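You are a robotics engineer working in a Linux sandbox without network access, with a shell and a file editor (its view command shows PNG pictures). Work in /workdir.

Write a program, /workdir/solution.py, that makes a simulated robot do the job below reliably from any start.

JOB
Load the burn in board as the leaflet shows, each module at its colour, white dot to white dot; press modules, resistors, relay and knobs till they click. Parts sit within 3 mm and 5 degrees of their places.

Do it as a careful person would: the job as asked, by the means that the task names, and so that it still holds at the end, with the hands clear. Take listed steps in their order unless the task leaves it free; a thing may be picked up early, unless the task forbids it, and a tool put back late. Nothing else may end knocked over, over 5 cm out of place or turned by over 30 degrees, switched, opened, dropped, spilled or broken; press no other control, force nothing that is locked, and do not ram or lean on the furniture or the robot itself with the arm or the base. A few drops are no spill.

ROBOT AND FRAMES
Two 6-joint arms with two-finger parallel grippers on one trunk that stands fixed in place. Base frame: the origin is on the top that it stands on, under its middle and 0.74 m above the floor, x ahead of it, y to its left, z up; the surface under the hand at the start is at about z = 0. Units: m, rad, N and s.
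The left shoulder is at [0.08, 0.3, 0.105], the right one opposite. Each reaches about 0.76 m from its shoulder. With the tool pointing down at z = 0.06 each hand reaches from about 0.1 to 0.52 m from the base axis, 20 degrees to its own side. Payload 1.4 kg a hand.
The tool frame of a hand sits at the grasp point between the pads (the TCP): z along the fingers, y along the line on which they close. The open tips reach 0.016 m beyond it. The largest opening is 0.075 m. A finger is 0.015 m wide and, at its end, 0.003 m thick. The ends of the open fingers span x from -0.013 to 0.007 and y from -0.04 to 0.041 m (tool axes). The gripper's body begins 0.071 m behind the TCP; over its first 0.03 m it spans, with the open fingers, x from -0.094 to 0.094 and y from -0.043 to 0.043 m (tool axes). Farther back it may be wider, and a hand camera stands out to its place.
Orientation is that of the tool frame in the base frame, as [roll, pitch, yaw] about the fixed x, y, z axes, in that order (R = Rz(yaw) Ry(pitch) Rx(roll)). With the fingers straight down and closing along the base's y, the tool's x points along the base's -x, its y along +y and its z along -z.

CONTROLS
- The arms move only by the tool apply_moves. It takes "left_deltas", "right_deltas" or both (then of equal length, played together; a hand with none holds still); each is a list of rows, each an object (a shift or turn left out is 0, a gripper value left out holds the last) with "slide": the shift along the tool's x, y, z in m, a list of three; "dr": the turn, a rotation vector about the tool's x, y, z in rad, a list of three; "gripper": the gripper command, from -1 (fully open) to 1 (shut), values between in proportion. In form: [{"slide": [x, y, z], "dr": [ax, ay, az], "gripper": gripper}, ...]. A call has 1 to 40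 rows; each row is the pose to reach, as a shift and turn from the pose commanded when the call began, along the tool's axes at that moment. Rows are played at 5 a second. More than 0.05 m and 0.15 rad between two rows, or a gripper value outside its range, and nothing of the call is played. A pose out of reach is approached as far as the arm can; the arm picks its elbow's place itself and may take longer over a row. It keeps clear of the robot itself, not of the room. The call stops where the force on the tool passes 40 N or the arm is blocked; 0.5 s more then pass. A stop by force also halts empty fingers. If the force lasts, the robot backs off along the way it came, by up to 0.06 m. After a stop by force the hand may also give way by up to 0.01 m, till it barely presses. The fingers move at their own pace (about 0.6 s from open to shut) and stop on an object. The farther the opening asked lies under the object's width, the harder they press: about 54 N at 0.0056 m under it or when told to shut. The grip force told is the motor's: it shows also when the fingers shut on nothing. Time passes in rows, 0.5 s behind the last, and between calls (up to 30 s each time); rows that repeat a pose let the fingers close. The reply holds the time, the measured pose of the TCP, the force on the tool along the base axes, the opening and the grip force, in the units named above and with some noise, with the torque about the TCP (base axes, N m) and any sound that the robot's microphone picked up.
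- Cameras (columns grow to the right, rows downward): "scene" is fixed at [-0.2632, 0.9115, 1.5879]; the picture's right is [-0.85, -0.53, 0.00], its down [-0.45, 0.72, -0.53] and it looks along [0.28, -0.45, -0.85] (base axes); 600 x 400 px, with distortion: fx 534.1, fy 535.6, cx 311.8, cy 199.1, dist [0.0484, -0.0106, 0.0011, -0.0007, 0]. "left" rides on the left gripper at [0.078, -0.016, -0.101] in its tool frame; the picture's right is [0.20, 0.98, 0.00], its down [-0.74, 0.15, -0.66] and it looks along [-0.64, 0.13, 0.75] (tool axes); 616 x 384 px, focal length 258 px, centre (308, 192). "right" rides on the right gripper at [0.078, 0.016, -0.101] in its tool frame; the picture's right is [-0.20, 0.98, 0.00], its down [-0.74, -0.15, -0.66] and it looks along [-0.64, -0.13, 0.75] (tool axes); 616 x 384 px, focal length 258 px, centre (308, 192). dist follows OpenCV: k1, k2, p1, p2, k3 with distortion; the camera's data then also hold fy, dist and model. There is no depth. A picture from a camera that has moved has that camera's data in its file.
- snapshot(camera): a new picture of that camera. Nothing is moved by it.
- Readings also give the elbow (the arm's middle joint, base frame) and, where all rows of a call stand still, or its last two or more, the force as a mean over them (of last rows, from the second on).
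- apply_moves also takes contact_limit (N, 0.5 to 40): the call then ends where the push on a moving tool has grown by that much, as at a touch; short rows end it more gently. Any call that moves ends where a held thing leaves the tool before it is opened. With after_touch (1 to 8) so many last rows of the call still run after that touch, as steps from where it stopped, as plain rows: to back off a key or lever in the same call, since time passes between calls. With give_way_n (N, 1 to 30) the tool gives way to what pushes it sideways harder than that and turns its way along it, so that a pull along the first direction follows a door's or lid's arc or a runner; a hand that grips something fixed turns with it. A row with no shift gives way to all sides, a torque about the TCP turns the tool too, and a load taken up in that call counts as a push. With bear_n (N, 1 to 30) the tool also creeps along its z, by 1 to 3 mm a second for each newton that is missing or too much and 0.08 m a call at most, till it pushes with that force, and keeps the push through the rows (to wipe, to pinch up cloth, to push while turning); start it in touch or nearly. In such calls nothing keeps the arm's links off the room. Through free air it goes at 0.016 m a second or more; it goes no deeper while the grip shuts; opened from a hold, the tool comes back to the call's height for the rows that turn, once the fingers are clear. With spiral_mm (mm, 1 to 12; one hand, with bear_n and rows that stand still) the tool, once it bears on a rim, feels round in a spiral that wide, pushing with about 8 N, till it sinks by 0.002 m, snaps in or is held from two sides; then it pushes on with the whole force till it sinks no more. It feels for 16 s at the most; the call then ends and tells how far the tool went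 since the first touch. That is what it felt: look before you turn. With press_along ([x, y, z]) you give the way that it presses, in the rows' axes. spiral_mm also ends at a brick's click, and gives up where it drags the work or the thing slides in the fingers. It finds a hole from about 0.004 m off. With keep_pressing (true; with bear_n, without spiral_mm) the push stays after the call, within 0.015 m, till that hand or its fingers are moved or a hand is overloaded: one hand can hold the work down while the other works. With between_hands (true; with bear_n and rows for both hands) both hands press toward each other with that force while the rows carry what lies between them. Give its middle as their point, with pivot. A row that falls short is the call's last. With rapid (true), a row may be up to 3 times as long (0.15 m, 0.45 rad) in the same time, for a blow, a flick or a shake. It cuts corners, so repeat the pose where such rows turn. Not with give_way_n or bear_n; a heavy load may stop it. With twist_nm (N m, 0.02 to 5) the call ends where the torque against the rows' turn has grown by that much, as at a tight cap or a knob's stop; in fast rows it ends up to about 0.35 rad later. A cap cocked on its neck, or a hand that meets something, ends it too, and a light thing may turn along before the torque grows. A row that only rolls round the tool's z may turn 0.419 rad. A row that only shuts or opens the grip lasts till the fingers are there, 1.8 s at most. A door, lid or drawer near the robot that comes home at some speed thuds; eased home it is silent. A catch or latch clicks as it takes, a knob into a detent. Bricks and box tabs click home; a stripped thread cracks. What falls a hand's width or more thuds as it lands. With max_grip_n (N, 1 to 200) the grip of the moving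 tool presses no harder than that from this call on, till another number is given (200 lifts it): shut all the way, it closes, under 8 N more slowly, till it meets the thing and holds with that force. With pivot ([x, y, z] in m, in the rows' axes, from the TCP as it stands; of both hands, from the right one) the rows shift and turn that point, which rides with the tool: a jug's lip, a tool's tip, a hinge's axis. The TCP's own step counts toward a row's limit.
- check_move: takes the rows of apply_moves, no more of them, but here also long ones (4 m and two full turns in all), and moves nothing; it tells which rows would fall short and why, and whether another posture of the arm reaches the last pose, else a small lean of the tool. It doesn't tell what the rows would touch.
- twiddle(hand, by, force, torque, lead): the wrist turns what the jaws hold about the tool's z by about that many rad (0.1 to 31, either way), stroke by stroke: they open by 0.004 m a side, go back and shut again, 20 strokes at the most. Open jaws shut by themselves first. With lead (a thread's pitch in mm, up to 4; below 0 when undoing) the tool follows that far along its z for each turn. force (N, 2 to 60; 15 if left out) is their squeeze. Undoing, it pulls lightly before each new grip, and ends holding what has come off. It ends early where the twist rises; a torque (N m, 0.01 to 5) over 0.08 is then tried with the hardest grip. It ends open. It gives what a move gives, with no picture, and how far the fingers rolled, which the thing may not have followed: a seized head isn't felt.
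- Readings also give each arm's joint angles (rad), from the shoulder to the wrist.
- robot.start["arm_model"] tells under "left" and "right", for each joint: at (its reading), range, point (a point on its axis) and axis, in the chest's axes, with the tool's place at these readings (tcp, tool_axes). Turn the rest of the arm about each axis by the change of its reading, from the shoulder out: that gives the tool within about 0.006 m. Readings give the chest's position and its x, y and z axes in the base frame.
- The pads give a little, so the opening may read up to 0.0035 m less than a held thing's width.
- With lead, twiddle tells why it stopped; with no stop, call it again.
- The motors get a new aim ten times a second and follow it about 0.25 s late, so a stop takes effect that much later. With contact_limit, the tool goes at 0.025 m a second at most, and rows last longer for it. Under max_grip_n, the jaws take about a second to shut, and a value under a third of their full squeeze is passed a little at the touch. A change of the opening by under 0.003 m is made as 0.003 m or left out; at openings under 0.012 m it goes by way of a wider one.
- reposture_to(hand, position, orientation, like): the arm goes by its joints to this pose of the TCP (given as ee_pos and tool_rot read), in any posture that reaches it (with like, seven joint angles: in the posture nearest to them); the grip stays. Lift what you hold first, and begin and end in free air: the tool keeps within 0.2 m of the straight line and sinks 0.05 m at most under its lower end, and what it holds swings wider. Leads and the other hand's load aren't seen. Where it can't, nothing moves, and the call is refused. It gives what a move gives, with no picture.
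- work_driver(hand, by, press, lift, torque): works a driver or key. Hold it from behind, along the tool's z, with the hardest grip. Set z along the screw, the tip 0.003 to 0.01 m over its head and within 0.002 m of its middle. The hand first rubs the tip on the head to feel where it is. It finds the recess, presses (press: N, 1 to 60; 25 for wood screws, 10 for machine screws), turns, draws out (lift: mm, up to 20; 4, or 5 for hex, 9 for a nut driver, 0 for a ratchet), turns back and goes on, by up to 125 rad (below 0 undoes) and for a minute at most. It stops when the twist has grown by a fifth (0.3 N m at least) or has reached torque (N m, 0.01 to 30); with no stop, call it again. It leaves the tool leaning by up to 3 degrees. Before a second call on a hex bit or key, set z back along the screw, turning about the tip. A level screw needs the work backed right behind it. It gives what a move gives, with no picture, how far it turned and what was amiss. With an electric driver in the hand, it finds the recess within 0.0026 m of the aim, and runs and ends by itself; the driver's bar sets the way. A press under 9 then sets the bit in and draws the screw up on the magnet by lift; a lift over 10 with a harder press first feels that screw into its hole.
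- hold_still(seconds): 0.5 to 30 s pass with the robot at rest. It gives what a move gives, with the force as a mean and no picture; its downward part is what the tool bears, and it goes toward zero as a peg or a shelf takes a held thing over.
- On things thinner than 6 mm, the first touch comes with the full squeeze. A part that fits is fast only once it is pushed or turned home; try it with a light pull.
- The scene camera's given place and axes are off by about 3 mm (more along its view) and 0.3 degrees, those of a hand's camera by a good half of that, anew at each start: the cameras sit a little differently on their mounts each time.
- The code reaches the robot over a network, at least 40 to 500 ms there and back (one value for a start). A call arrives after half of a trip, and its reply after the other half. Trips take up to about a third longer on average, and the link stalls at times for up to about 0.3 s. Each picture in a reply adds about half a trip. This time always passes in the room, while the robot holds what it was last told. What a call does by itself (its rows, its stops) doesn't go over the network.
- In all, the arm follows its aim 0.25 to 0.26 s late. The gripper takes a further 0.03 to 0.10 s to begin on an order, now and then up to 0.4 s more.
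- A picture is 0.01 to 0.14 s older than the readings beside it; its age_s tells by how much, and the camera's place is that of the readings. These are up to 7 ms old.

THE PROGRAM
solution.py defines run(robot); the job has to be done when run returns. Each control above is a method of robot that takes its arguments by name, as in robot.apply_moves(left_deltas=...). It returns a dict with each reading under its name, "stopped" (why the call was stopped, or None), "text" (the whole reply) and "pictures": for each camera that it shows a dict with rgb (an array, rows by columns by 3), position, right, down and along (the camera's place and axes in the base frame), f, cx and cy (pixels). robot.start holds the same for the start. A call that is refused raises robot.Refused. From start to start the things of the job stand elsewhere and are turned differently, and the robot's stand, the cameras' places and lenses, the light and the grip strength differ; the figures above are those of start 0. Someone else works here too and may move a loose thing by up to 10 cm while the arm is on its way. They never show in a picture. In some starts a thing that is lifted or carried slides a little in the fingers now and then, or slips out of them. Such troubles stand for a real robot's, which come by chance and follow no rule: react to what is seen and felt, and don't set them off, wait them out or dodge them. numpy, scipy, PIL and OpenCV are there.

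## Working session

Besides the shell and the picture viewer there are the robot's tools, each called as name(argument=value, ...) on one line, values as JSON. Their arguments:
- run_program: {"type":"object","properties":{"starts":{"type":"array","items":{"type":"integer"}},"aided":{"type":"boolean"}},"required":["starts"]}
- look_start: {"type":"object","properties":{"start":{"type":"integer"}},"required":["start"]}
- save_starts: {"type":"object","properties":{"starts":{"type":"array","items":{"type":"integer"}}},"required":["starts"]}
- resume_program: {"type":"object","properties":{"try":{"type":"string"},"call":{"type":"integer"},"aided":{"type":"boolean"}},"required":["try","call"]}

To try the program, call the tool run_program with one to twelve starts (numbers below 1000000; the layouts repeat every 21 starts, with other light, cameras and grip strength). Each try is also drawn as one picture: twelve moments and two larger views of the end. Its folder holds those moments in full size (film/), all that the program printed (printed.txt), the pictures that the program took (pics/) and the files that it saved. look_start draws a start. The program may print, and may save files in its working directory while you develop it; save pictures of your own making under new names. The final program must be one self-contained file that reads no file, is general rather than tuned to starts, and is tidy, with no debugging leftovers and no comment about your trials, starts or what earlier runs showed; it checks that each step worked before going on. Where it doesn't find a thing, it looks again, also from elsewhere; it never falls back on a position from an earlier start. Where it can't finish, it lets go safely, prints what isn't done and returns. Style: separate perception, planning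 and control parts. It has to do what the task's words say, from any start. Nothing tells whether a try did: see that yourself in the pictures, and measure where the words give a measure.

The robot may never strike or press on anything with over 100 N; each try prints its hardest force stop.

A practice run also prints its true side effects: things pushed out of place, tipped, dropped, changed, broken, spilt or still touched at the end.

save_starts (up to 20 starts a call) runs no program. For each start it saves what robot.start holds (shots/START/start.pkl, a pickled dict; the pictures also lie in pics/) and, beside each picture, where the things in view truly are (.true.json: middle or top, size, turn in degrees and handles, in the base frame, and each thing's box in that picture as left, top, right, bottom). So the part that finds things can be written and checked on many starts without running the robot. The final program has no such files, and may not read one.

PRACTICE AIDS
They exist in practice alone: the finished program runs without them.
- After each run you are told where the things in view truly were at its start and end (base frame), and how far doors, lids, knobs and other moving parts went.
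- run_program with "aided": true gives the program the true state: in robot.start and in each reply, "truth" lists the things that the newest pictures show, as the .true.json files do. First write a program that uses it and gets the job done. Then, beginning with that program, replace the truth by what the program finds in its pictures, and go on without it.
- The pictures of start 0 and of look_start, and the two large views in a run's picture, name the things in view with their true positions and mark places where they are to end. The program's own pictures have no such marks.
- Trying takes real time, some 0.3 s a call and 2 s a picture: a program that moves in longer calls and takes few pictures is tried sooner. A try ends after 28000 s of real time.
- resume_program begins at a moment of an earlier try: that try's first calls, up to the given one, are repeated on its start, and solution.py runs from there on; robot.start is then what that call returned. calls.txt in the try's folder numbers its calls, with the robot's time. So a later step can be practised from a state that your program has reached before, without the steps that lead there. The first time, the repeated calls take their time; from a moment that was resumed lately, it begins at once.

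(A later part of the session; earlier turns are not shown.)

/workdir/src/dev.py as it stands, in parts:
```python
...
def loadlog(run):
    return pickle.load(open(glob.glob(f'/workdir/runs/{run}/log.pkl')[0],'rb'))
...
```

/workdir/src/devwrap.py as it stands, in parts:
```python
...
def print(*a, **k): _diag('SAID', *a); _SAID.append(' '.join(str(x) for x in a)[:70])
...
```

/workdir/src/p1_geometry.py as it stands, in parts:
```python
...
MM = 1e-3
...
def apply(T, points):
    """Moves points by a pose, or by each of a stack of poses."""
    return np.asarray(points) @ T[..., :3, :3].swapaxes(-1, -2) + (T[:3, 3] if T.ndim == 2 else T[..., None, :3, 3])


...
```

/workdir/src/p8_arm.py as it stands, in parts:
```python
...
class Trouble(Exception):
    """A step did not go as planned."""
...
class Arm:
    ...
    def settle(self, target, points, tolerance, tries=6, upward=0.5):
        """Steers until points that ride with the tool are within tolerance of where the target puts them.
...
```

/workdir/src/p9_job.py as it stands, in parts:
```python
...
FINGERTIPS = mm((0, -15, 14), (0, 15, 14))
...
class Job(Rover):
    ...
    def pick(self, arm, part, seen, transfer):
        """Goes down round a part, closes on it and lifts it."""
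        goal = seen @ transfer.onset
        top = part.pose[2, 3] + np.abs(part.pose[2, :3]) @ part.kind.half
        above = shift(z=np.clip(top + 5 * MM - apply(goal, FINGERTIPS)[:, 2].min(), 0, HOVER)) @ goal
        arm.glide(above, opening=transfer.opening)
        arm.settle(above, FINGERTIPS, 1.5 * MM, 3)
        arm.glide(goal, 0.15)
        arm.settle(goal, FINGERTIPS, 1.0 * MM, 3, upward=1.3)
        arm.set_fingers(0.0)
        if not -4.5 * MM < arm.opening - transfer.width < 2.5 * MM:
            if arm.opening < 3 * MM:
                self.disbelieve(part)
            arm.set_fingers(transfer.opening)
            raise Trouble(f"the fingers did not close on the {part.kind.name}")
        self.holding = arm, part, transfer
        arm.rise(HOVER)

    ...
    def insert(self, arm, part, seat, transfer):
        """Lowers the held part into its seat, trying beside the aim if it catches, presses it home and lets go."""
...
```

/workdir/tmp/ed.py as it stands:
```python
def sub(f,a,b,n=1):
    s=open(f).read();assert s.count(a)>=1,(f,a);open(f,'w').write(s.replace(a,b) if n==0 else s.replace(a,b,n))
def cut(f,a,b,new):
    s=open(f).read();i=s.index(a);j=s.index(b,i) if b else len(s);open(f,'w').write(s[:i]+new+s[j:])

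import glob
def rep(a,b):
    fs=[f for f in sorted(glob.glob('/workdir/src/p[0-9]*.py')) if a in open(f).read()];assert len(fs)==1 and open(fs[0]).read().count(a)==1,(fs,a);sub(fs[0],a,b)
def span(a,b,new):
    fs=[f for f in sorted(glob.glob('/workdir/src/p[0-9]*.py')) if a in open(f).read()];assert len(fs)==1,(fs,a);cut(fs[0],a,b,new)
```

```bash
cd /workdir && cat src/p8_arm.py src/p7_grips.py src/devwrap.py mk.sh tmp/said.sh
```

```text
# ======================================================================================
# Control: one arm
# ======================================================================================

SOUNDS = {"snap": 1, "click": 1, "pop": -1}


class Trouble(Exception):
    """A step did not go as planned."""
    weight = 1


class Stuck(Trouble):
    """Nothing can be done for a seat as things stand."""
    weight = 3


def read_pose(reply, hand):
    return pose(Rotation.from_euler("xyz", reply[hand + "_tool_rot"]).as_matrix(), reply[hand + "_ee_pos"])


class Arm:
    """Moves one arm through its joints, making up for their friction and their softness."""

    STIFFNESS = np.array([80.0, 80, 80, 10, 10, 10])
    JERK = np.array([2.0, 3, 3, 2.5, 2.5, 2.5]) * 1e-3
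    BACKLASH = 3e-3

    def __init__(self, robot, hand):
        self.robot, self.hand = robot, hand
        self.calibration = Calibration(hand)
        self.friction = np.array([6.5, 17, 16, 12.5, 13, 10.5]) * 1e-3
        self.sag = np.array([0, -2, -3, 0, 0, 0]) * 1e-3
        self.angles = joint_angles(hand, read_pose(robot.start, hand))
        self.sense = np.zeros(6)
        self.command, self.astray, self.partner = self.angles, True, None
        self.mounts = []
        self.mount, self.gain = CAMERA_MOUNT[hand], np.ones(3)
        self.clicks = 0
        self.read(robot.start)

    @property
    def tool(self):
        return self.calibration.tool(self.angles, self.sense)

    def read(self, reply, by_way_of=()):
        self.reading = read_pose(reply, self.hand)
        for angles in [*by_way_of, joint_angles(self.hand, self.reading)]:
            self.sense = np.clip(self.sense + (angles - self.angles) / self.BACKLASH, -1, 1)
            self.angles = angles
        self.opening = reply[self.hand + "_opening"]
        self.clicks += sum(SOUNDS.get(word, 0) for word in re.findall(r"\w+", str(reply.get("heard"))))

    def snapshot(self):
        """A picture from the hand's camera."""
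        picture = self.robot.snapshot(camera=self.hand)["pictures"][self.hand]
        told = camera_pose(picture)
        self.mounts.append(to_vector(inverse(self.reading @ CAMERA_MOUNT[self.hand]) @ told))
        given = CAMERA_MOUNT[self.hand] @ from_vector(np.median(self.mounts, axis=0))
        return HandView(picture, self, joint_angles(self.hand, told @ inverse(given)))

    def take_command(self):
        """Sets the commanded pose to the present one, so that it is known exactly."""
        reading = chain(self.hand, np.clip(self.angles, JOINT_LOW + 0.02, JOINT_HIGH - 0.02))[0]
        try:
            self.read(self.robot.reposture_to(hand=self.hand, position=reading[:3, 3].tolist(),
                                              orientation=Rotation.from_matrix(reading[:3, :3]).as_euler("xyz").tolist()))
        except self.robot.Refused:
            return
        self.command, self.astray = joint_angles(self.hand, reading), False

    def halt(self, reply):
        """Takes note of a move that was cut short; a stop resets the commands of both arms."""
        for arm in (self, self.partner) if reply["stopped"] else (self,):
            arm.read(reply)
            arm.command, arm.astray = arm.angles.copy(), True

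    def send(self, commands, opening=None, by_way_of=()):
        """Plays a row for each set of commanded joint angles."""
        commands = np.clip(commands, JOINT_LOW + 0.003, JOINT_HIGH - 0.003)
        for first in range(0, len(commands), 40):
            batch = commands[first:first + 40]
            moves = to_vector(inverse(chain(self.hand, self.command)[0]) @ chain(self.hand, batch)[0])
            rows = [{"slide": move[:3].tolist(), "dr": move[3:].tolist()} for move in moves]
            if opening is not None:
                rows[0]["gripper"] = float(np.clip(1 - 2 * opening / WIDEST, -1, 1))
            try:
                reply = self.robot.apply_moves(**{self.hand + "_deltas": rows})
            except self.robot.Refused as refusal:
                raise Trouble(f"a move of the {self.hand} arm was refused: {refusal}")
            short = " ".join(str(value) for name, value in reply.items() if "out of reach" in name)
            if reply["stopped"] or short:
                self.halt(reply)
                self.calibration.shunned += [batch[min(int(row), len(batch)) - 1] for row in re.findall(r"row (\d+)", short)[:1]]
                if "left the tool" in str(reply["stopped"]):
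                    raise Trouble(f"the part has slipped from the {self.hand} hand")
                raise Trouble(f"the {self.hand} arm fell short: {reply['stopped'] or short}")
            self.read(reply, by_way_of if first + 40 >= len(commands) else ())
            self.command = batch[-1]

    def lead(self, direction):
        """How far the command has to run ahead of the joints for them to turn this way."""
        return self.sag + self.friction * direction

    def follow(self, path, pace, opening):
        """Goes along closely spaced joint angles and eases to a stop; a pace of 1 is the fastest."""
        directions, direction = [], np.zeros(6)
        for step in np.diff(path, axis=0):
            share = np.abs(step) / max(np.abs(step).max(), 1e-9)
            direction = np.where(share > 0, np.sign(step) * np.minimum(share * 40, 1), direction)
            directions.append(direction)
        commands = path[1:] + self.lead(np.array(directions))
        commands = np.vstack([self.command, path[0] + self.lead(0.7 * directions[0]), commands])
        tools = chain(self.hand, commands)[0]
        distance, angle = gap(tools[:-1], tools[1:])
        planned = chain(self.hand, path)[0]
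        travel, swing = gap(planned[:-1], planned[1:])
        slow = np.r_[0, np.maximum(travel / 0.04, swing / 0.12)] / pace
        rows = np.r_[0, np.cumsum(np.maximum(np.maximum(distance / 0.044, angle / 0.135), slow) + 1e-9)]
        braking = min(1.0, rows[-1] / 2)
        count = int(np.ceil(rows[-1] + braking))
        times = np.arange(1, count + 1) * (rows[-1] + braking) / count
        late = np.maximum(times - (rows[-1] - braking), 0)
        marks = times - late ** 2 / (4 * braking)
        commands = np.array([np.interp(marks, rows, joint) for joint in commands.T]).T
        self.send(np.vstack([commands, commands[[-1, -1]]]), opening, path[1:-1])

    def fly(self, path, pace=1.0, opening=None):
        """Follows a route through free air."""
        if self.astray:
            self.take_command()
        self.follow(path, pace, opening)

    def glide(self, target, pace=0.4, opening=None):
        """Moves the tool straight to a pose."""
        path = tool_line(self.calibration, self.tool, target)
        if joint_room(path).min() < 0:
            raise Trouble(f"the {self.hand} arm cannot reach there")
        backlash = -self.calibration.terms[2] * np.clip((path[-1] - path[0]) / self.BACKLASH, -1, 1)
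        self.follow(path + np.linspace(self.angles - path[0], backlash, len(path)), pace, opening)

    def set_fingers(self, opening):
        self.send(np.tile(self.command, (3, 1)), opening)

    def strain(self, point, force):
        """The extra command with which the arm pushes straight down at a point."""
        return point_jacobian(self.hand, self.angles, point) @ -UP * force / self.STIFFNESS

    def ease_to(self, command):
        distance, angle = gap(*chain(self.hand, np.array([self.command, command]))[0])
        rows = 2 + int(max(distance / 0.025, angle / 0.08))
        self.send(np.vstack([np.linspace(self.command, command, rows + 1)[1:], command, command]))

    def press(self, point, rest, most):
        """Pushes down at a point, harder and harder until something clicks, and eases back to the command rest."""
        clicks = self.clicks
        with contextlib.suppress(Trouble):
            for force in np.arange(12, most + 1, 5.5):
                if self.clicks == clicks:
                    self.ease_to(rest + self.strain(point, force))
            self.ease_to(rest)

    def rise(self, height):
        """Lifts the tool straight up, as far as the joints allow."""
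        for lift in height * np.array([1, 0.6, 0.3]):
            if joint_room(tool_line(self.calibration, self.tool, shift(z=lift) @ self.tool)).min() > 0:
                return self.glide(shift(z=lift) @ self.tool, 0.3)

    def nudge(self, change):
        """Turns some joints a little and leaves the others without strain."""
        direction = np.sign(change)
        change = change - self.calibration.terms[2] * (direction - self.sense) * np.abs(direction)
        ahead = (self.command - self.angles - self.sag) * direction
        lead = self.sag + direction * np.maximum(self.friction, ahead)
        self.send(np.tile(self.angles + change + lead, (2, 1)))

    def settle(self, target, points, tolerance, tries=6, upward=0.5):
        """Steers until points that ride with the tool are within tolerance of where the target puts them.

        Every joint that turns jerks a little, so each step uses only those that are worth it.
        """
        weights = np.array([1, 1, upward])
        for _ in range(tries):
            tool = self.tool
            now = apply(tool, points)
            miss = (apply(target, points) - now) * weights
            twist = to_vector(target @ inverse(tool))[3:] * 0.02
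            if np.linalg.norm(miss, axis=1).max() < tolerance:
                return True
            J = (point_jacobian(self.hand, self.angles, now) * weights).swapaxes(1, 2).reshape(-1, 6)
            J = np.vstack([J / len(points) ** 0.5, chain(self.hand, self.angles)[2].T * 0.02])
            wanted = np.r_[miss.ravel() / len(points) ** 0.5, twist]
            options = []
            for used in itertools.product((0, 1), repeat=6):
                change = np.linalg.solve((J * used).T @ (J * used) + np.eye(6) * 1e-4, (J * used).T @ wanted)
                left = np.square(wanted - J @ change).sum() + np.square(J * used * self.JERK).sum()
                options.append((left, change))
            self.nudge(min(options[1:], key=lambda option: option[0])[1])
        return False


# ======================================================================================
# Planning: grips, and setting parts down to take them anew
# ======================================================================================

HOVER, SEAT_HOVER = 32 * MM, 14 * MM
DEPTHS = np.r_[-10:-2:1.5, -1.5:9.1:1] * MM
# Room round a hand that takes or leaves a part, as for routes, each with the gap beside the part and a price.
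GRADES = (((8, 1.5, 14, 3.5), 7 * MM, 0.0), ((4, 1.5, 10, 3), 5.5 * MM, 0.3), ((2, 1, 6, 2), 4 * MM, 1.0))
RELEASE_GAP = 3 * MM
LEAN = 10 * DEG


class Grips:
    """The ways to hold a kind of part: tool poses in its frame, one row a direction and one column a depth."""

    def __init__(self, kind):
        sink = kind is SINK
        axes = (1,) if sink or kind is KNOB else (0, 1) if kind in MODULES else (0, 1, 2)
        tilts = np.arange(-30, 31, 5) if sink else np.arange(0, 360, 5)
        offsets = mm(0, -30, 30, -60, 60) if sink else mm(0)
        frames, widths = [], []
        for axis, sign, tilt, offset in itertools.product(axes, (1, -1), tilts, offsets):
            closing, ahead = sign * np.eye(3)[axis], -np.eye(3)[0 if axis == 2 else 2]
            frames.append(pose(np.c_[np.cross(closing, ahead), closing, ahead], (offset, 0, 0)) @ turn(1, tilt * DEG))
            widths.append(2 * kind.half[axis])
        self.kind, self.widths = kind, np.array(widths)
        self.poses = np.array(frames)[:, None] @ pose(None, np.outer(DEPTHS - FINGER_TIP, UP))
        pad = apply(self.poses, mm(*itertools.product(np.arange(-5, 6, 2), [0], np.arange(-13.5, 14, 1))))
        top = np.array([1, 1, 3.5 * MM if kind in MODULES else 1])
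        cover = ((np.abs(pad) < kind.half) & (pad < top)).all(-1).sum(-1) * 2.0
        self.costs = np.where(cover >= 32, 30 / np.maximum(cover, 1) + ramp(cover, 48, 32), np.inf)
        self.costs += np.abs(np.array(frames)[:, :1, 3]) / (40 * MM)

    def off_the_floor(self, T, floor=0.0):
        """Which grips keep the hand above the part's lowest corner, and that much higher, when it lies at T."""
        up = T[2, :3]
        ends, rest = (points[ConvexHull(points).vertices] for points in hand_points("left", 40))
        rise, base = up @ self.poses[..., :3, :3], self.poses[..., :3, 3] @ up + np.abs(up) @ self.kind.half
        mirrored = rest * (1, -1, 1)
        return ((base + (rise @ ends.T).min(-1) > floor + 1.7 * MM)
                & (base + (rise @ np.vstack([rest, mirrored]).T).min(-1) > 3.6 * MM))


grips_of = lru_cache(maxsize=None)(Grips)


@dataclass
class Transfer:
    """One arm takes a part that lies at source and brings it to target.

    onset and grip are the tool's poses in the part's frame before and after the fingers have closed.
    """
    hand: str
    onset: np.ndarray
    grip: np.ndarray
    width: float
    opening: float
    source: np.ndarray
    target: np.ndarray
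    final: bool
    cost: float


def free_spots(terrain, count=14, least=30 * MM):
    """Level places on the bench with room round them, spread over where the arms reach well."""
    coarse = terrain.heights[::5, ::5] * terrain.STEP
    level = (cv2.morphologyEx(coarse, cv2.MORPH_GRADIENT, np.ones((3, 3))) < 0.5 * MM) & (coarse < MAT_TOP + MM)
    room = cv2.distanceTransform(level.astype(np.uint8), cv2.DIST_L2, 5) * 5 * MM
    points = np.concatenate([np.moveaxis(np.indices(coarse.shape), 0, -1) * 5 * MM + terrain.CORNER, coarse[..., None]], -1)
    reach = np.array([np.linalg.norm(points[..., :2] - ARM_BASE[hand][:2], axis=-1) for hand in HANDS])
    good = (room > least) & (points[..., 0] > 0.15) & (np.abs(points[..., 1]) < 0.42) & (np.abs(reach - 0.34) < 0.11).any(0)
    points, worth = points[good], (np.minimum(room, 0.08) + 0.04 * (reach.max(0) < 0.45))[good]
    spots = []
    while len(spots) < count and len(worth) and worth.max() > 0:
        spots.append(points[worth.argmax()])
        worth = worth * ramp(np.linalg.norm(points - spots[-1], axis=1), 0.04, 0.12)
    return spots


def spare_places(ground, kind, faces):
    """Poses at the free spots in which a part lies clear of everything, one row for each of these ways up."""
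    yaws = np.arange(0, 360, 30) * DEG
    spots = [resting(kind, faces, spot, spot[2], yaws) for spot in free_spots(ground)]
    places = np.reshape(spots, (len(spots), len(faces), len(yaws), 4, 4)).swapaxes(0, 1).reshape(len(faces), -1, 4, 4)
    outline = apply(places, part_points(kind))
    support = outline[..., 2].min(-1)
    flat = (ground.height(outline, 12).max(-1) < support + MM) & (ground.height(outline).min(-1) > support - MM)
    return places[:, flat.all(0)]


def same_side_up(T):
    return FACES_UP[[np.argmax(FACES_UP[:, 2, :3] @ T[2, :3])]]


class TransferPlanner:
    """Finds the cheapest chain of up to four transfers that brings a part to one of its goal poses.

    The places are the part's pose, the goals and poses at free spots. A table holds the price of each
< truncated lines 302-331 >
...) / DEG
        tilt_price = np.where(tilt < 42, np.square(tilt / 37) + 3 * ramp(tilt, 20, 42), np.inf) if pressing else np.square(tilt / 100)
        above = shift(z=self.kind.entry + SEAT_HOVER if pressing else HOVER) @ tools
        for k, arm in enumerate(self.arms):
            angles = arm.calibration.angles(tools)
            room = np.minimum(joint_room(angles), joint_room(arm.calibration.angles(above)) + 0.02)
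            clearance = body_room(arm.hand, angles)
            price = tilt_price + 0.4 * ramp(room, 0.2, 0.03) + ramp(clearance, 30 * MM, 0) + 0.8 * arm.calibration.dislike(angles)
            price += 0.02 * np.nan_to_num(np.abs(angles[:, 5])) + 0.15 * ramp(np.nan_to_num(effort(angles - arm.angles)), 0.2, 0.5)
            prices[place, k, direction] += np.where((room > 0.035) & (clearance > MM), price, np.inf)[:, None]
        return prices

    def add_spots(self):
        """Adds poses at the free spots; a part that is stood up may also be left leaning, to tip the rest itself."""
        wanted = same_side_up(self.places[self.at_goal[0]])[0]
        up, wanted_up = same_side_up(self.places[self.at_source[0]])[0, 2, :3], wanted[2, :3]
        faces = [wanted] + [face for face in FACES_UP if face[2, :3] @ wanted_up < 0.9 and (face[2, :3] @ up > 0.9 or up @ wanted_up < -0.9)]
        leaning = abs(up @ wanted_up) < 0.1
        if leaning:
            faces.append(wanted @ from_vector(np.r_[0, 0, 0, np.cross(up, wanted_up) * LEAN]))
        places = spare_places(self.terrains[None], self.kind, np.array(faces))
        added = [self.add_places(row) for row in places]
        if leaning:
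            self.leaning, self.tipped = added[-1], added[0]

    def add_skews(self):
        """Adds grips that come a little askew at the source and turn the part their way as they close."""
        sources, closing = self.places[self.at_source], self.grips.poses[:, 0, :3, 1]
        up = same_side_up(sources[0])[0, 2, :3]
        rolls = [0 * up] + [side * 12 * DEG * axis for axis in np.eye(3) if axis @ up == 0 for side in (-1, 1)]
        for yaw, roll in itertools.product((0,) if self.kind is KNOB else np.arange(-28, 29, 14) * DEG, rolls):
            skew = yaw * up + roll
            if skew.any():
                added = self.add_places(sources @ from_vector(np.r_[0, 0, 0, skew]))
                self.prices[added] += np.where(np.abs(closing @ skew) < 0.01, 3 * np.linalg.norm(skew), np.inf)[:, None]
                self.at_source = np.r_[self.at_source, added]
                self.skews.update({place: skew for place in added})

    def check(self, place, k, direction):
        """Adds the price of tight room and a blocked view to all depths of a grip; gives whether that was done before."""
        if (place, k, direction) in self.gaps:
            return True
        arm, width = self.arms[k], self.grips.widths[direction]
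        tools = self.places[place] @ self.grips.poses[direction]
        angles = arm.calibration.angles(tools)
        extra, gaps = np.full(len(DEPTHS), np.inf), np.zeros(len(DEPTHS))
        for room, beside, price in GRADES:
            open_ones = np.isfinite(self.prices[place, k, direction]) & np.isinf(extra)
            if place in self.at_goal:
                beside, room = RELEASE_GAP, (min(room[0], 4), *room[1:])
            beside += 18 * MM * np.linalg.norm(self.skews.get(place, 0))
            if open_ones.any():
                outfit = Outfit(arm.calibration, min(width + 2 * beside, WIDEST))
                open_ones[open_ones] = outfit.clears(self.terrains[arm.hand], angles[open_ones], room, tools[open_ones])
                extra[open_ones], gaps[open_ones] = price, beside
        if place not in self.at_goal:
            eyes = (shift(z=HOVER) @ tools @ CAMERA_MOUNT[arm.hand])[:, :3, 3]
            extra += 3 * ~self.terrains[None].clears(np.linspace(self.places[place][:3, 3], eyes, 40, axis=1), 0, 0)
        self.prices[place, k, direction] += extra
        self.gaps[place, k, direction] = gaps
        return False

    def cheapest(self):
        """The price of the best chain by the present table, and its transfers as (from, to, arm, direction, depth)."""
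        prices = self.prices.reshape(len(self.places), -1)
        holding = 1 + np.tile(self.grips.costs.ravel(), 2).astype(np.float32)
        used = np.flatnonzero(np.isfinite(holding) & np.isfinite(prices).any(0))
        prices, holding = prices[:, used], holding[used]
        reached = np.full(len(self.places), np.inf, np.float32)
        reached[self.at_source] = 0
        best, steps = (np.inf, []), []
        for _ in range(4):
            live = np.flatnonzero(np.isfinite(reached))
            if not len(live) or not len(used) or reached.min() + 1 > best[0]:
                break
            taking = reached[live, None] + prices[live]
            leaving = taking.min(0) + holding + prices
            reached, left_at = leaving.min(1), np.arange(len(leaving))
            better = reached[self.leaning] < reached[self.tipped] + 0.3
            left_at[self.tipped[better]] = self.leaning[better]
            reached = reached[left_at]
            reached[self.leaning] = np.inf
            steps.append((live[taking.argmin(0)], leaving.argmin(1), left_at))
            end = self.at_goal[reached[self.at_goal].argmin()]
            if reached[end] < best[0]:
                best = (reached[end], [])
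                for origins, choices, left_at in steps[::-1]:
                    end = left_at[end]
                    grip = choices[end]
                    best[1].insert(0, (origins[grip], end, *np.unravel_index(used[grip], self.prices.shape[1:])))
                    end = origins[grip]
            reached[self.at_goal] = reached[self.at_source] = np.inf
        return best

    def solve(self):
        for _ in range(400):
            cost, chain_of = self.cheapest()
            visits = [(place, k, direction) for a, b, k, direction, _ in chain_of for place in (a, b)]
            if all([self.check(*visit) for visit in visits]):
                return cost, chain_of
            for place, k, _ in visits:
                for direction in np.flatnonzero(np.isfinite(self.prices[place, k]).any(-1)):
                    self.check(place, k, direction)
        return np.inf, []

    def first_transfer(self):
        """The transfer to begin with, or None."""
        cost, chain_of = self.solve()
        if cost > 2.7:
            self.add_spots()
            cost, chain_of = self.solve()
        if cost > 8:
            self.add_skews()
            cost, chain_of = self.solve()
        if not chain_of:
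            return None
        start, end, k, direction, depth = chain_of[0]
        width, grip = self.grips.widths[direction], self.grips.poses[direction, depth]
        askew = inverse(self.source) @ self.places[start]
        own = askew @ from_vector(np.r_[0, 0, 0, -self.skews.get(start, 0 * UP)])
        self.chain = chain_of  # DEV
        return Transfer(HANDS[k], askew @ grip, own @ grip, width, min(width + 2 * self.gaps[start, k, direction][depth], WIDEST),
                        self.source, self.places[end] @ inverse(own), len(chain_of) == 1, cost)


def pressing_pose(arms, terrains, point):
    """The hand and the tool pose with which shut fingertips press best on a point, or None twice."""
    tilts, ways, rolls = np.meshgrid(np.arange(0, 36, 5), np.arange(0, 360, 30), np.arange(0, 360, 30))
    tilts, ways, rolls = (angles.ravel() * DEG for angles in (tilts, ways, rolls))
    tools = pose(None, point) @ turn(2, ways) @ turn(1, tilts) @ turn(2, rolls) @ DOWN @ shift(z=-14.4 * MM)
    prices = []
    for hand in HANDS:
        angles = arms[hand].calibration.angles(tools)
        good = Outfit(arms[hand].calibration, 0.0).clears(terrains[hand], angles, ROOMY, tools)
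        good &= joint_room(arms[hand].calibration.angles(shift(z=HOVER) @ tools)) > 0.03
        prices.append(np.where(good, tilts + 0.3 * ramp(joint_room(angles), 0.2, 0) + 0.02 * np.abs(angles[:, 5]), np.inf))
    k, best = np.unravel_index(np.argmin(prices), np.shape(prices))
    return (HANDS[k], tools[best]) if np.isfinite(prices[k][best]) else (None, None)


# ---- development logging (not part of the final program) ----
import pickle as _pickle, time as _time, traceback as _tb, builtins as _bi
_LOG = []; _OUT = []; _SAID = []
def _note(kind, **k): _LOG.append(dict(kind=kind, **k))
def _diag(*a): _OUT.append('%d ' % _R.n + ' '.join(str(x) for x in a))
def print(*a, **k): _diag('SAID', *a); _SAID.append(' '.join(str(x) for x in a)[:70])
class _Robot:
    def __init__(s, r): s._r = r; s.start = r.start; s.Refused = r.Refused; s.n = 0; s.t = 0; s.pics = 0
    def __getattr__(s, name):
        f = getattr(s._r, name)
        def call(**k):
            s.n += 1
            try: r = f(**k)
            except s.Refused as e:
                _diag('   REFUSED', name, e); _note('refused', name=name, args=k, text=str(e)); raise
            c = {a: b for a, b in r.items() if a not in ('pictures',)}
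            c['pictures'] = {a: dict(p, rgb=cv2.imencode('.png', p['rgb'])[1]) for a, p in (r.get('pictures') or {}).items()}
            if 'left_ee_pos' in r: s.last = r
            s.pics += len(c['pictures']); s.t = r.get('time_s', s.t)
            odd = {a: b for a, b in r.items() if not a.startswith(('left_', 'right_', 'chest', 'time', 'text', 'truth', 'pictures', 'taken', 'left joints allow', 'right joints allow', 'stops so far', 'stopped in')) and b}
            if odd and odd != {'heard': 'snap'}: _diag('   call', name, str(odd)[:260])
            _note('call', name=name, args=k, reply=c, n=s.n)
            return r
        return call
_run = run
_snapshot = Arm.snapshot
def _snap(arm):
    v = _snapshot(arm); v.n = arm.robot.n
    _note('view', n=v.n, hand=v.hand, angles=v.angles, sense=v.sense, opening=v.opening, mount=v.mount, gain=arm.gain, by=_tb.extract_stack()[-3].name, terms=arm.calibration.terms.copy())
    return v
Arm.snapshot = _snap
_send = Arm.send
def _sendlog(arm, commands, *a, **k):
    before = dict(angles=arm.angles.copy(), command=arm.command.copy(), sense=arm.sense.copy())
    try: _send(arm, commands, *a, **k)
    finally: _note('send', n=arm.robot.n, hand=arm.hand, before=before, commands=np.array(commands), angles=arm.angles.copy(), force=_R.last[arm.hand + '_ft_force'], by=_tb.extract_stack()[-2].name, tool=arm.tool, opening=arm.opening)
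Arm.send = _sendlog
_FITS = []
def _watch(name):
    f = globals()[name]
    def g(*a, **k):
        r = f(*a, **k)
        v = [x for x in a if isinstance(x, View)][0]
        kind = [x.name if isinstance(x, Kind) else x.kind.name for x in a if isinstance(x, (Kind, Part))]
        _note('fit', f=name, n=v.n, what=kind and kind[0], pose=r.pose, quality=r.quality, match=r.match, count=r.count, camera=v.camera)
        _FITS.append('%s%.2f%+.1f' % (name.split('_')[1][0], r.quality, r.match) if name != 'fit_loaded_board' else 'B%.2f/%d' % (r.quality, r.count))
        return r
    globals()[name] = g
for _n in ('refit_loose', 'fit_held', 'fit_loaded_board', 'fit_seated'): _watch(_n)
def _state(job):
    s = job.scene
    return dict(board=s.board, leaflet=s.leaflet, mat=s.mat, bench=s.bench, parts=[(p.kind.name, p.pose, p.merit, p.seated) for p in s.parts], allvotes=[p.votes for p in s.parts],
                terms={h: a.calibration.terms.copy() for h, a in job.arms.items()}, angles={h: a.angles for h, a in job.arms.items()}, shunned={h: list(a.calibration.shunned) for h, a in job.arms.items()})
_plan = Job.plan
def _planlog(job, part, seat, *a):
    t = _plan(job, part, seat, *a)
    _note('plan', n=_R.n, seat=seat and seat.name, seatpose=seat and seat.pose, transfer=t and dict(vars(t)), votes=part.votes, part=job.scene.parts.index(part), **_state(job))
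    if t is None: _diag('  no plan', part.kind.name, part.pose[:3, 3].round(3))
    return t
Job.plan = _planlog
def _tilt(T): return '%.0f' % (np.arccos(np.clip(-T[2, 2], -1, 1)) / DEG)
_STAT = dict(moves=0, tries=0, taps=0, searches=0)
def _wrap(cls, name, text):
    f = getattr(cls, name)
    def g(job, *a, **k):
        n = _R.n; r = None
        try:
            r = f(job, *a, **k); return r
        finally:
            s = text(job, r, n, *a)
            if s: _diag(s, *_FITS[-8:]); _FITS.clear()
    setattr(cls, name, g)
def _count(k): _STAT[k] += 1; return ''
_wrap(Job, 'pick', lambda j, r, n, arm, part, seen, t: _count('moves') + ' pick %s %s at %.3f %.3f %.3f tilt %s>%s w%.0f cost %.1f final %d' % (part.kind.name, arm.hand, *seen[:3, 3], _tilt(t.source @ t.grip), _tilt(t.target @ t.grip), t.width / MM, t.cost, t.final))
_wrap(Job, 'set_down', lambda j, r, n, arm, part, t: '  down at %.3f %.3f' % tuple(t.target[:2, 3]))
_wrap(Job, 'line_up', lambda j, r, n, arm, part, held, in_board, foot: _count('tries') + '  lined up' + ('' if r is None else ' held moved %.1fmm %.1fdeg, board off %.1fmm' % (gap(held, r[0])[0] / MM, gap(held, r[0])[1] / DEG, gap(j.scene.board @ in_board, r[1] @ in_board)[0] / MM)))
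_wrap(Arm, 'press', lambda a, r, n, *x: '  pressed %d steps' % (_R.n - n - 1))
_wrap(Job, 'confirm', lambda j, r, n, arm, part, seat, clicked: '%s: clicked %d home %d' % (seat.name, clicked, part.seated))
_wrap(Job, 'tap', lambda j, r, n, *a: _count('taps') + '  tap %s' % r)
_wrap(Rover, 'search', lambda j, r, n, kind, *a: _count('searches') + '  search %s -> %d' % (kind.name, j.count(kind)))
_wrap(Rover, 'survey', lambda j, r, n: _note('survey', n=_R.n, **_state(j)) or 'survey %d parts, least merit %.2f' % (len(j.scene.parts), min([p.merit for p in j.scene.parts] + [9])))
def run(robot):
    global _R
    np.set_printoptions(precision=3, suppress=True, linewidth=200)
    _R = _Robot(robot); t = _time.process_time()
    try: _run(_R)
    except Exception: _bi.print(_tb.format_exc()[-600:]); raise
    finally:
        _bi.print('calls', _R.n, 'pics', _R.pics, 'sim %.0f' % _R.t, 'cpu %.0f' % (_time.process_time() - t), _STAT, 'said', len(_SAID), _SAID[:3], _SAID[3:][-1:])
        open('diag.txt', 'w').write('\n'.join(_OUT) + '\n')
        _pickle.dump(dict(start=robot.start, log=_LOG), open('log.pkl', 'wb'))
_wrap(Rover, 'notice_newcomers', lambda j, r, n, *a: r and '  NEWCOMER %s %s %.2f' % (j.scene.parts[-1].kind.name, j.scene.parts[-1].pose[:3, 3], j.scene.parts[-1].merit))
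#!/bin/bash
# mk.sh [extra main]  -> solution.py with development logging
cd /workdir; cat src/p[0-9]*.py $@ src/devwrap.py > solution.py; python -c "import ast;ast.parse(open('solution.py').read())"
#!/bin/bash
for r in "$@"; do echo "== $r $(grep -c 'home 1' runs/$r/diag.txt)"; grep "SAID\|NEWC\|tap \|REFUSED" runs/$r/diag.txt | sed 's/ SAID//; s/ the / /g; s/hybrid //; s/ in fingers and board do not both show/ NOSHOW/; s/ module/M/g; s/resistor/R/g; s/is not where it was/GONE/; s/fell short: stopped in row//; s/(hand on something.*//' | cut -c1-75 | paste -sd'|' ; done
```

```bash
cd /workdir && cat src/dev.py | head -80; cat tmp/q7.py
```

```text
import sys,pickle,cv2,numpy as np,time,glob
sys.path.insert(0,'/workdir/src')
import explib as X
np.set_printoptions(precision=4,suppress=True,linewidth=200)
for _f in sorted(glob.glob('/workdir/src/p[0-9]*.py')): exec(compile(open(_f).read(),_f,'exec'))
KN={k.name:k for k in KINDS}
rot_z=lambda a:turn(2,a)
def snaps(run): return [e for e in pickle.load(open(f'/workdir/runs/{run}/log.pkl','rb')) if e['kind']=='snap']
def draw(view,items,sc=2,crop=None,gamma=1):
    im=view.picture['rgb'][...,::-1]
    im=(255*(np.clip(im,0,255)/255.)**(1/gamma)).astype(np.uint8)
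    im=cv2.resize(im,None,fx=sc,fy=sc,interpolation=cv2.INTER_CUBIC)
    for it in items:
        shape,T=it[:2];col=it[2] if len(it)>2 else (0,255,255)
        e=visible_edges(view,shape,T,it[3] if len(it)>3 else None)
        for u in view.pixels(apply(T,e[:,:3])):
            cv2.circle(im,tuple(int(x) for x in ((u+.5)*sc-.5)*16),8 if sc<4 else 14,col,-1,cv2.LINE_AA,4)
    if crop is not None:
        x,y,w,h=[int(v*sc) for v in crop];P=int(300*sc);im=np.pad(im,((P,P),(P,P),(0,0)))[max(0,P+y-h):P+y+h,max(0,P+x-w):P+x+w]
    return cv2.rotate(im,cv2.ROTATE_180)
def tile(ims,cols,out):
    ims=list(ims);H=max(i.shape[0] for i in ims);W=max(i.shape[1] for i in ims)
    ims=[np.pad(i,((0,H-i.shape[0]),(0,W-i.shape[1]),(0,0))) for i in ims]
    while len(ims)%cols: ims.append(np.zeros_like(ims[0]))
    cv2.imwrite(out,np.vstack([np.hstack(ims[i:i+cols]) for i in range(0,len(ims),cols)]))
def label(im,t):
    im=np.ascontiguousarray(im);cv2.putText(im,t,(3,14),0,.45,(0,0,0),3);cv2.putText(im,t,(3,14),0,.45,(255,255,255),1);return im
def tune(build,P,obs,names=None,reaches=(3,3,2,2,1.5,1.5,1.5),damp=.05,verbose=True):
    """obs: list of dict(v=view,T=pose,prior=info,anchor=pose or None,arg=extra for build,blockers)"""
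    P=dict(P);names=names or list(P)
    for reach in reaches:
        H=np.eye(len(names))*damp;g=np.zeros(len(names));res={};qs=[];cache={}
        for o in obs:
            arg=o.get('arg',())
            if arg not in cache:
                B=build(P,*arg);base=B.edges[:,:3].copy()
                dP=np.stack([(build({**P,n:P[n]+.01},*arg).edges[:,:3]-base)/.01 for n in names],-1)
                B.edges[:,16]=B.edges[:,16]+np.arange(len(base))*100;cache[arg]=B,dP
            B,dP=cache[arg];v=o['v'];anchor=o.setdefault('anchor',o['T'])
            f=fit_edges(v,B,o['T'],o['prior'],o.get('blockers'),reaches=(reach,reach),anchor=anchor);o['T']=T=f.pose;qs.append(f.quality);o['q']=f.quality
            e=visible_edges(v,B,T,o.get('blockers'));idx=(e[:,16]//100).astype(int);tag=(e[:,16]%100).astype(int)
            if len(e)<12: continue
            found,n,st=measure_edges(v,e,T,reach)
            miss=((found-v.pixels(apply(T,e[:,:3])))*n).sum(1)
            w=ramp(st,3,14)/(1+(miss/(.35*reach))**2)**2/(.8*reach)**2
            J=edge_jacobian(v,e[:,:3],n,T);Jp=np.einsum('ni,nik->nk',J[:,:3],dP[idx])
            A=np.linalg.inv(J.T@(J*w[:,None])+o['prior']);C=Jp.T@(J*w[:,None])
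            H+=Jp.T@(Jp*w[:,None])-C@A@C.T;g+=Jp.T@(w*miss)-C@A@(J.T@(w*miss)-o['prior']@to_vector(inverse(anchor)@T))
            for t in set(tag): res.setdefault(t,[]).append(np.c_[miss,st][tag==t])
        for n,x in zip(names,np.linalg.solve(H,g)): P[n]+=x*1.2
    if verbose:
        print('quality',np.round(qs,2));print({n:round(float(x),2) for n,x in P.items()})
        for t,r in sorted(res.items()):
            r=np.vstack(r);print(t,len(r),'med %.2f medabs %.2f strength %.0f'%(np.median(r[:,0]),np.median(abs(r[:,0])),np.median(r[:,1])),end='; ')
        print()
    return P
import os,types
def loadlog(run):
    return pickle.load(open(glob.glob(f'/workdir/runs/{run}/log.pkl')[0],'rb'))
def decode(p): return dict(p,rgb=cv2.imdecode(p['rgb'],1))
def logviews(run,L=None,keep=lambda e:True):
    L=L or loadlog(run);calls={e['n']:e for e in L['log'] if e['kind']=='call'};out=[]
    arms={h:types.SimpleNamespace(hand=h,calibration=Calibration(h),mount=CAMERA_MOUNT[h],gain=np.ones(3)) for h in HANDS}
    for e in L['log']:
        if e['kind']=='view' and keep(e):
            a=arms[e['hand']];a.opening=e['opening'];a.sense=e['sense'];a.mount=e['mount'];a.gain=e.get('gain',np.ones(3));a.calibration.terms=e['terms']
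            r=calls[e['n']]['reply'];v=HandView(decode(r['pictures'][e['hand']]),a,e['angles']);v.n=e['n'];v.truth=r.get('truth');out.append(v);o=HANDS[1-HANDS.index(v.hand)];v.others={o:joint_angles(o,read_pose([calls[k]['reply'] for k in sorted(calls) if k<=e['n'] and o+'_ee_pos' in calls[k]['reply']][-1],o))}
    return L,arms,out
def alltruth(L):
    T={}
    for r in [L['start']]+[e['reply'] for e in L['log'] if e['kind']=='call']:
        for t in r.get('truth') or []: T[t['name'],tuple(np.round(t['centre'],3))]=t
    return list(T.values())
import sys;sys.path.insert(0,'/workdir/src')
from dev import *
for a in sys.argv[1:]:
    run,lo,hi=a.split(':');L=loadlog(run);S={e['n']:e for e in L['log'] if e['kind']=='send'};print(run)
    for e in L['log']:
        if e['kind']=='call' and int(lo)<=e['n']<=int(hi):
            r=e['reply'];s=S.get(e['n'])
            if s: print(e['n'],s['by'][:6],(apply(s['tool'],mm(0,0,14))/MM).round(1),np.round(s['force']),round(s['opening']/MM,1),r.get('heard') or '',end=' | ')
            else: print('\n',e['n'],[(t['centre'],t['tilt'],t.get('yaw',t.get('turn'))) for t in r.get('truth') or [] if 'resistor' in t['name'] and t['centre'][2]>.03])
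```

```bash
cd /workdir && cat > tmp/q10.py <<'E'
import sys;sys.path.insert(0,'/workdir/src')
from dev import *
# miss of the tool before closing in pick
rows=[]
for run in sys.argv[1:]:
    try: L=loadlog(run)
    except Exception as e: continue
    t=None;seen=None;prev=None;log=L['log']
    for i,e in enumerate(log):
        if e['kind']=='plan' and e['transfer']: t=e['transfer']
        if e['kind']=='fit' and e['f']=='refit_loose': seen=e['camera']@e['pose']
        if e['kind']=='send':
            if e['by']=='set_fingers' and prev is not None and t and e['opening']<prev['opening']-2*MM and abs(prev['opening']-t['opening'])<3*MM and seen is not None and prev['by'] in('nudge','follow'):
                d=(apply(prev['tool'],FINGERTIPS)-apply(seen@t['onset'],FINGERTIPS))/MM
                rows.append((run,e['n'],d[:,2].mean(),np.abs(d[:,:2]).max(),t['width']/MM,(e['opening']-t['width'])/MM))
            prev=e
z=np.array([r[2] for r in rows]);print(len(rows),np.percentile(z,[1,5,25,50,75,95,99]))
for r in sorted(rows,key=lambda r:-r[2])[:25]: print(r[0],r[1],np.round(r[2:],1))
E
python tmp/q10.py $(ls runs | grep '^01[567]')
```

```text
651 [-2.6217 -0.7459 -0.1846  0.1786  0.5312  2.02    3.9102]
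017_start44 590 [ 11.1   2.3  40.  -40. ]
017_start42 1183 [ 8.5  0.8 40.  -1.1]
015_start4 395 [ 5.3  4.6 26.  -1.3]
015_start6 1321 [ 5.2  3.6 30.  -0.5]
017_start42 4148 [ 4.5  1.6 16.  -1.1]
016_start7 258 [ 4.3 10.7 22.  -0.9]
017_start42 3963 [ 4.1  2.9 16.  -1.4]
017_start19 251 [ 3.7  1.  28.  -1. ]
016_start11 256 [  3.7   3.2  28.  -28. ]
017_start42 262 [ 3.7  1.2 28.  -1. ]
016_start12 296 [ 3.5  2.6 28.  -1.4]
016_start9 249 [ 3.5  0.7 28.  -1.2]
015_start6 1434 [ 3.5  2.3 16.  -1.2]
017_start42 4388 [ 3.5  1.6 16.  -1.1]
017_start42 2424 [ 3.1  1.4 40.  -0.6]
017_start42 61 [ 3.1  1.7 28.  -1. ]
017_start42 4676 [ 2.9  1.7 16.  -1.1]
015_start6 1631 [ 2.8  1.4 16.  -1.2]
017_start42 4290 [ 2.8  4.3 16.  -1.4]
016_start13 187 [ 2.7  1.  28.  -1. ]
016_start8 207 [ 2.7  1.8 12.  -1.1]
017_start42 4219 [ 2.6  3.3 16.  -1.1]
016_start7 472 [ 2.6  2.6 40.  -1.3]
017_start42 4241 [ 2.5  3.7 16.  -1.4]
015_start6 1236 [ 2.5  3.7 30.  -0.3]
```

```bash
cd /workdir && cp -r src src_bak5 && PYTHONPATH=tmp python - <<'E'
from ed import *
rep('''        arm.settle(goal, FINGERTIPS, 1.0 * MM, 3, upward=1.3)
''','''        arm.settle(goal, FINGERTIPS, 1.0 * MM, 3, upward=1.3)
        if (apply(arm.tool, FINGERTIPS) - apply(goal, FINGERTIPS))[:, 2].mean() > 5 * MM:
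            raise Trouble(f"the fingers do not get down round the {part.kind.name}")
''')
E
./mk.sh; python tmp/undef.py
```

```text
undefined set()
unused []
write-only attributes {'chain'}
unknown attributes set()
```

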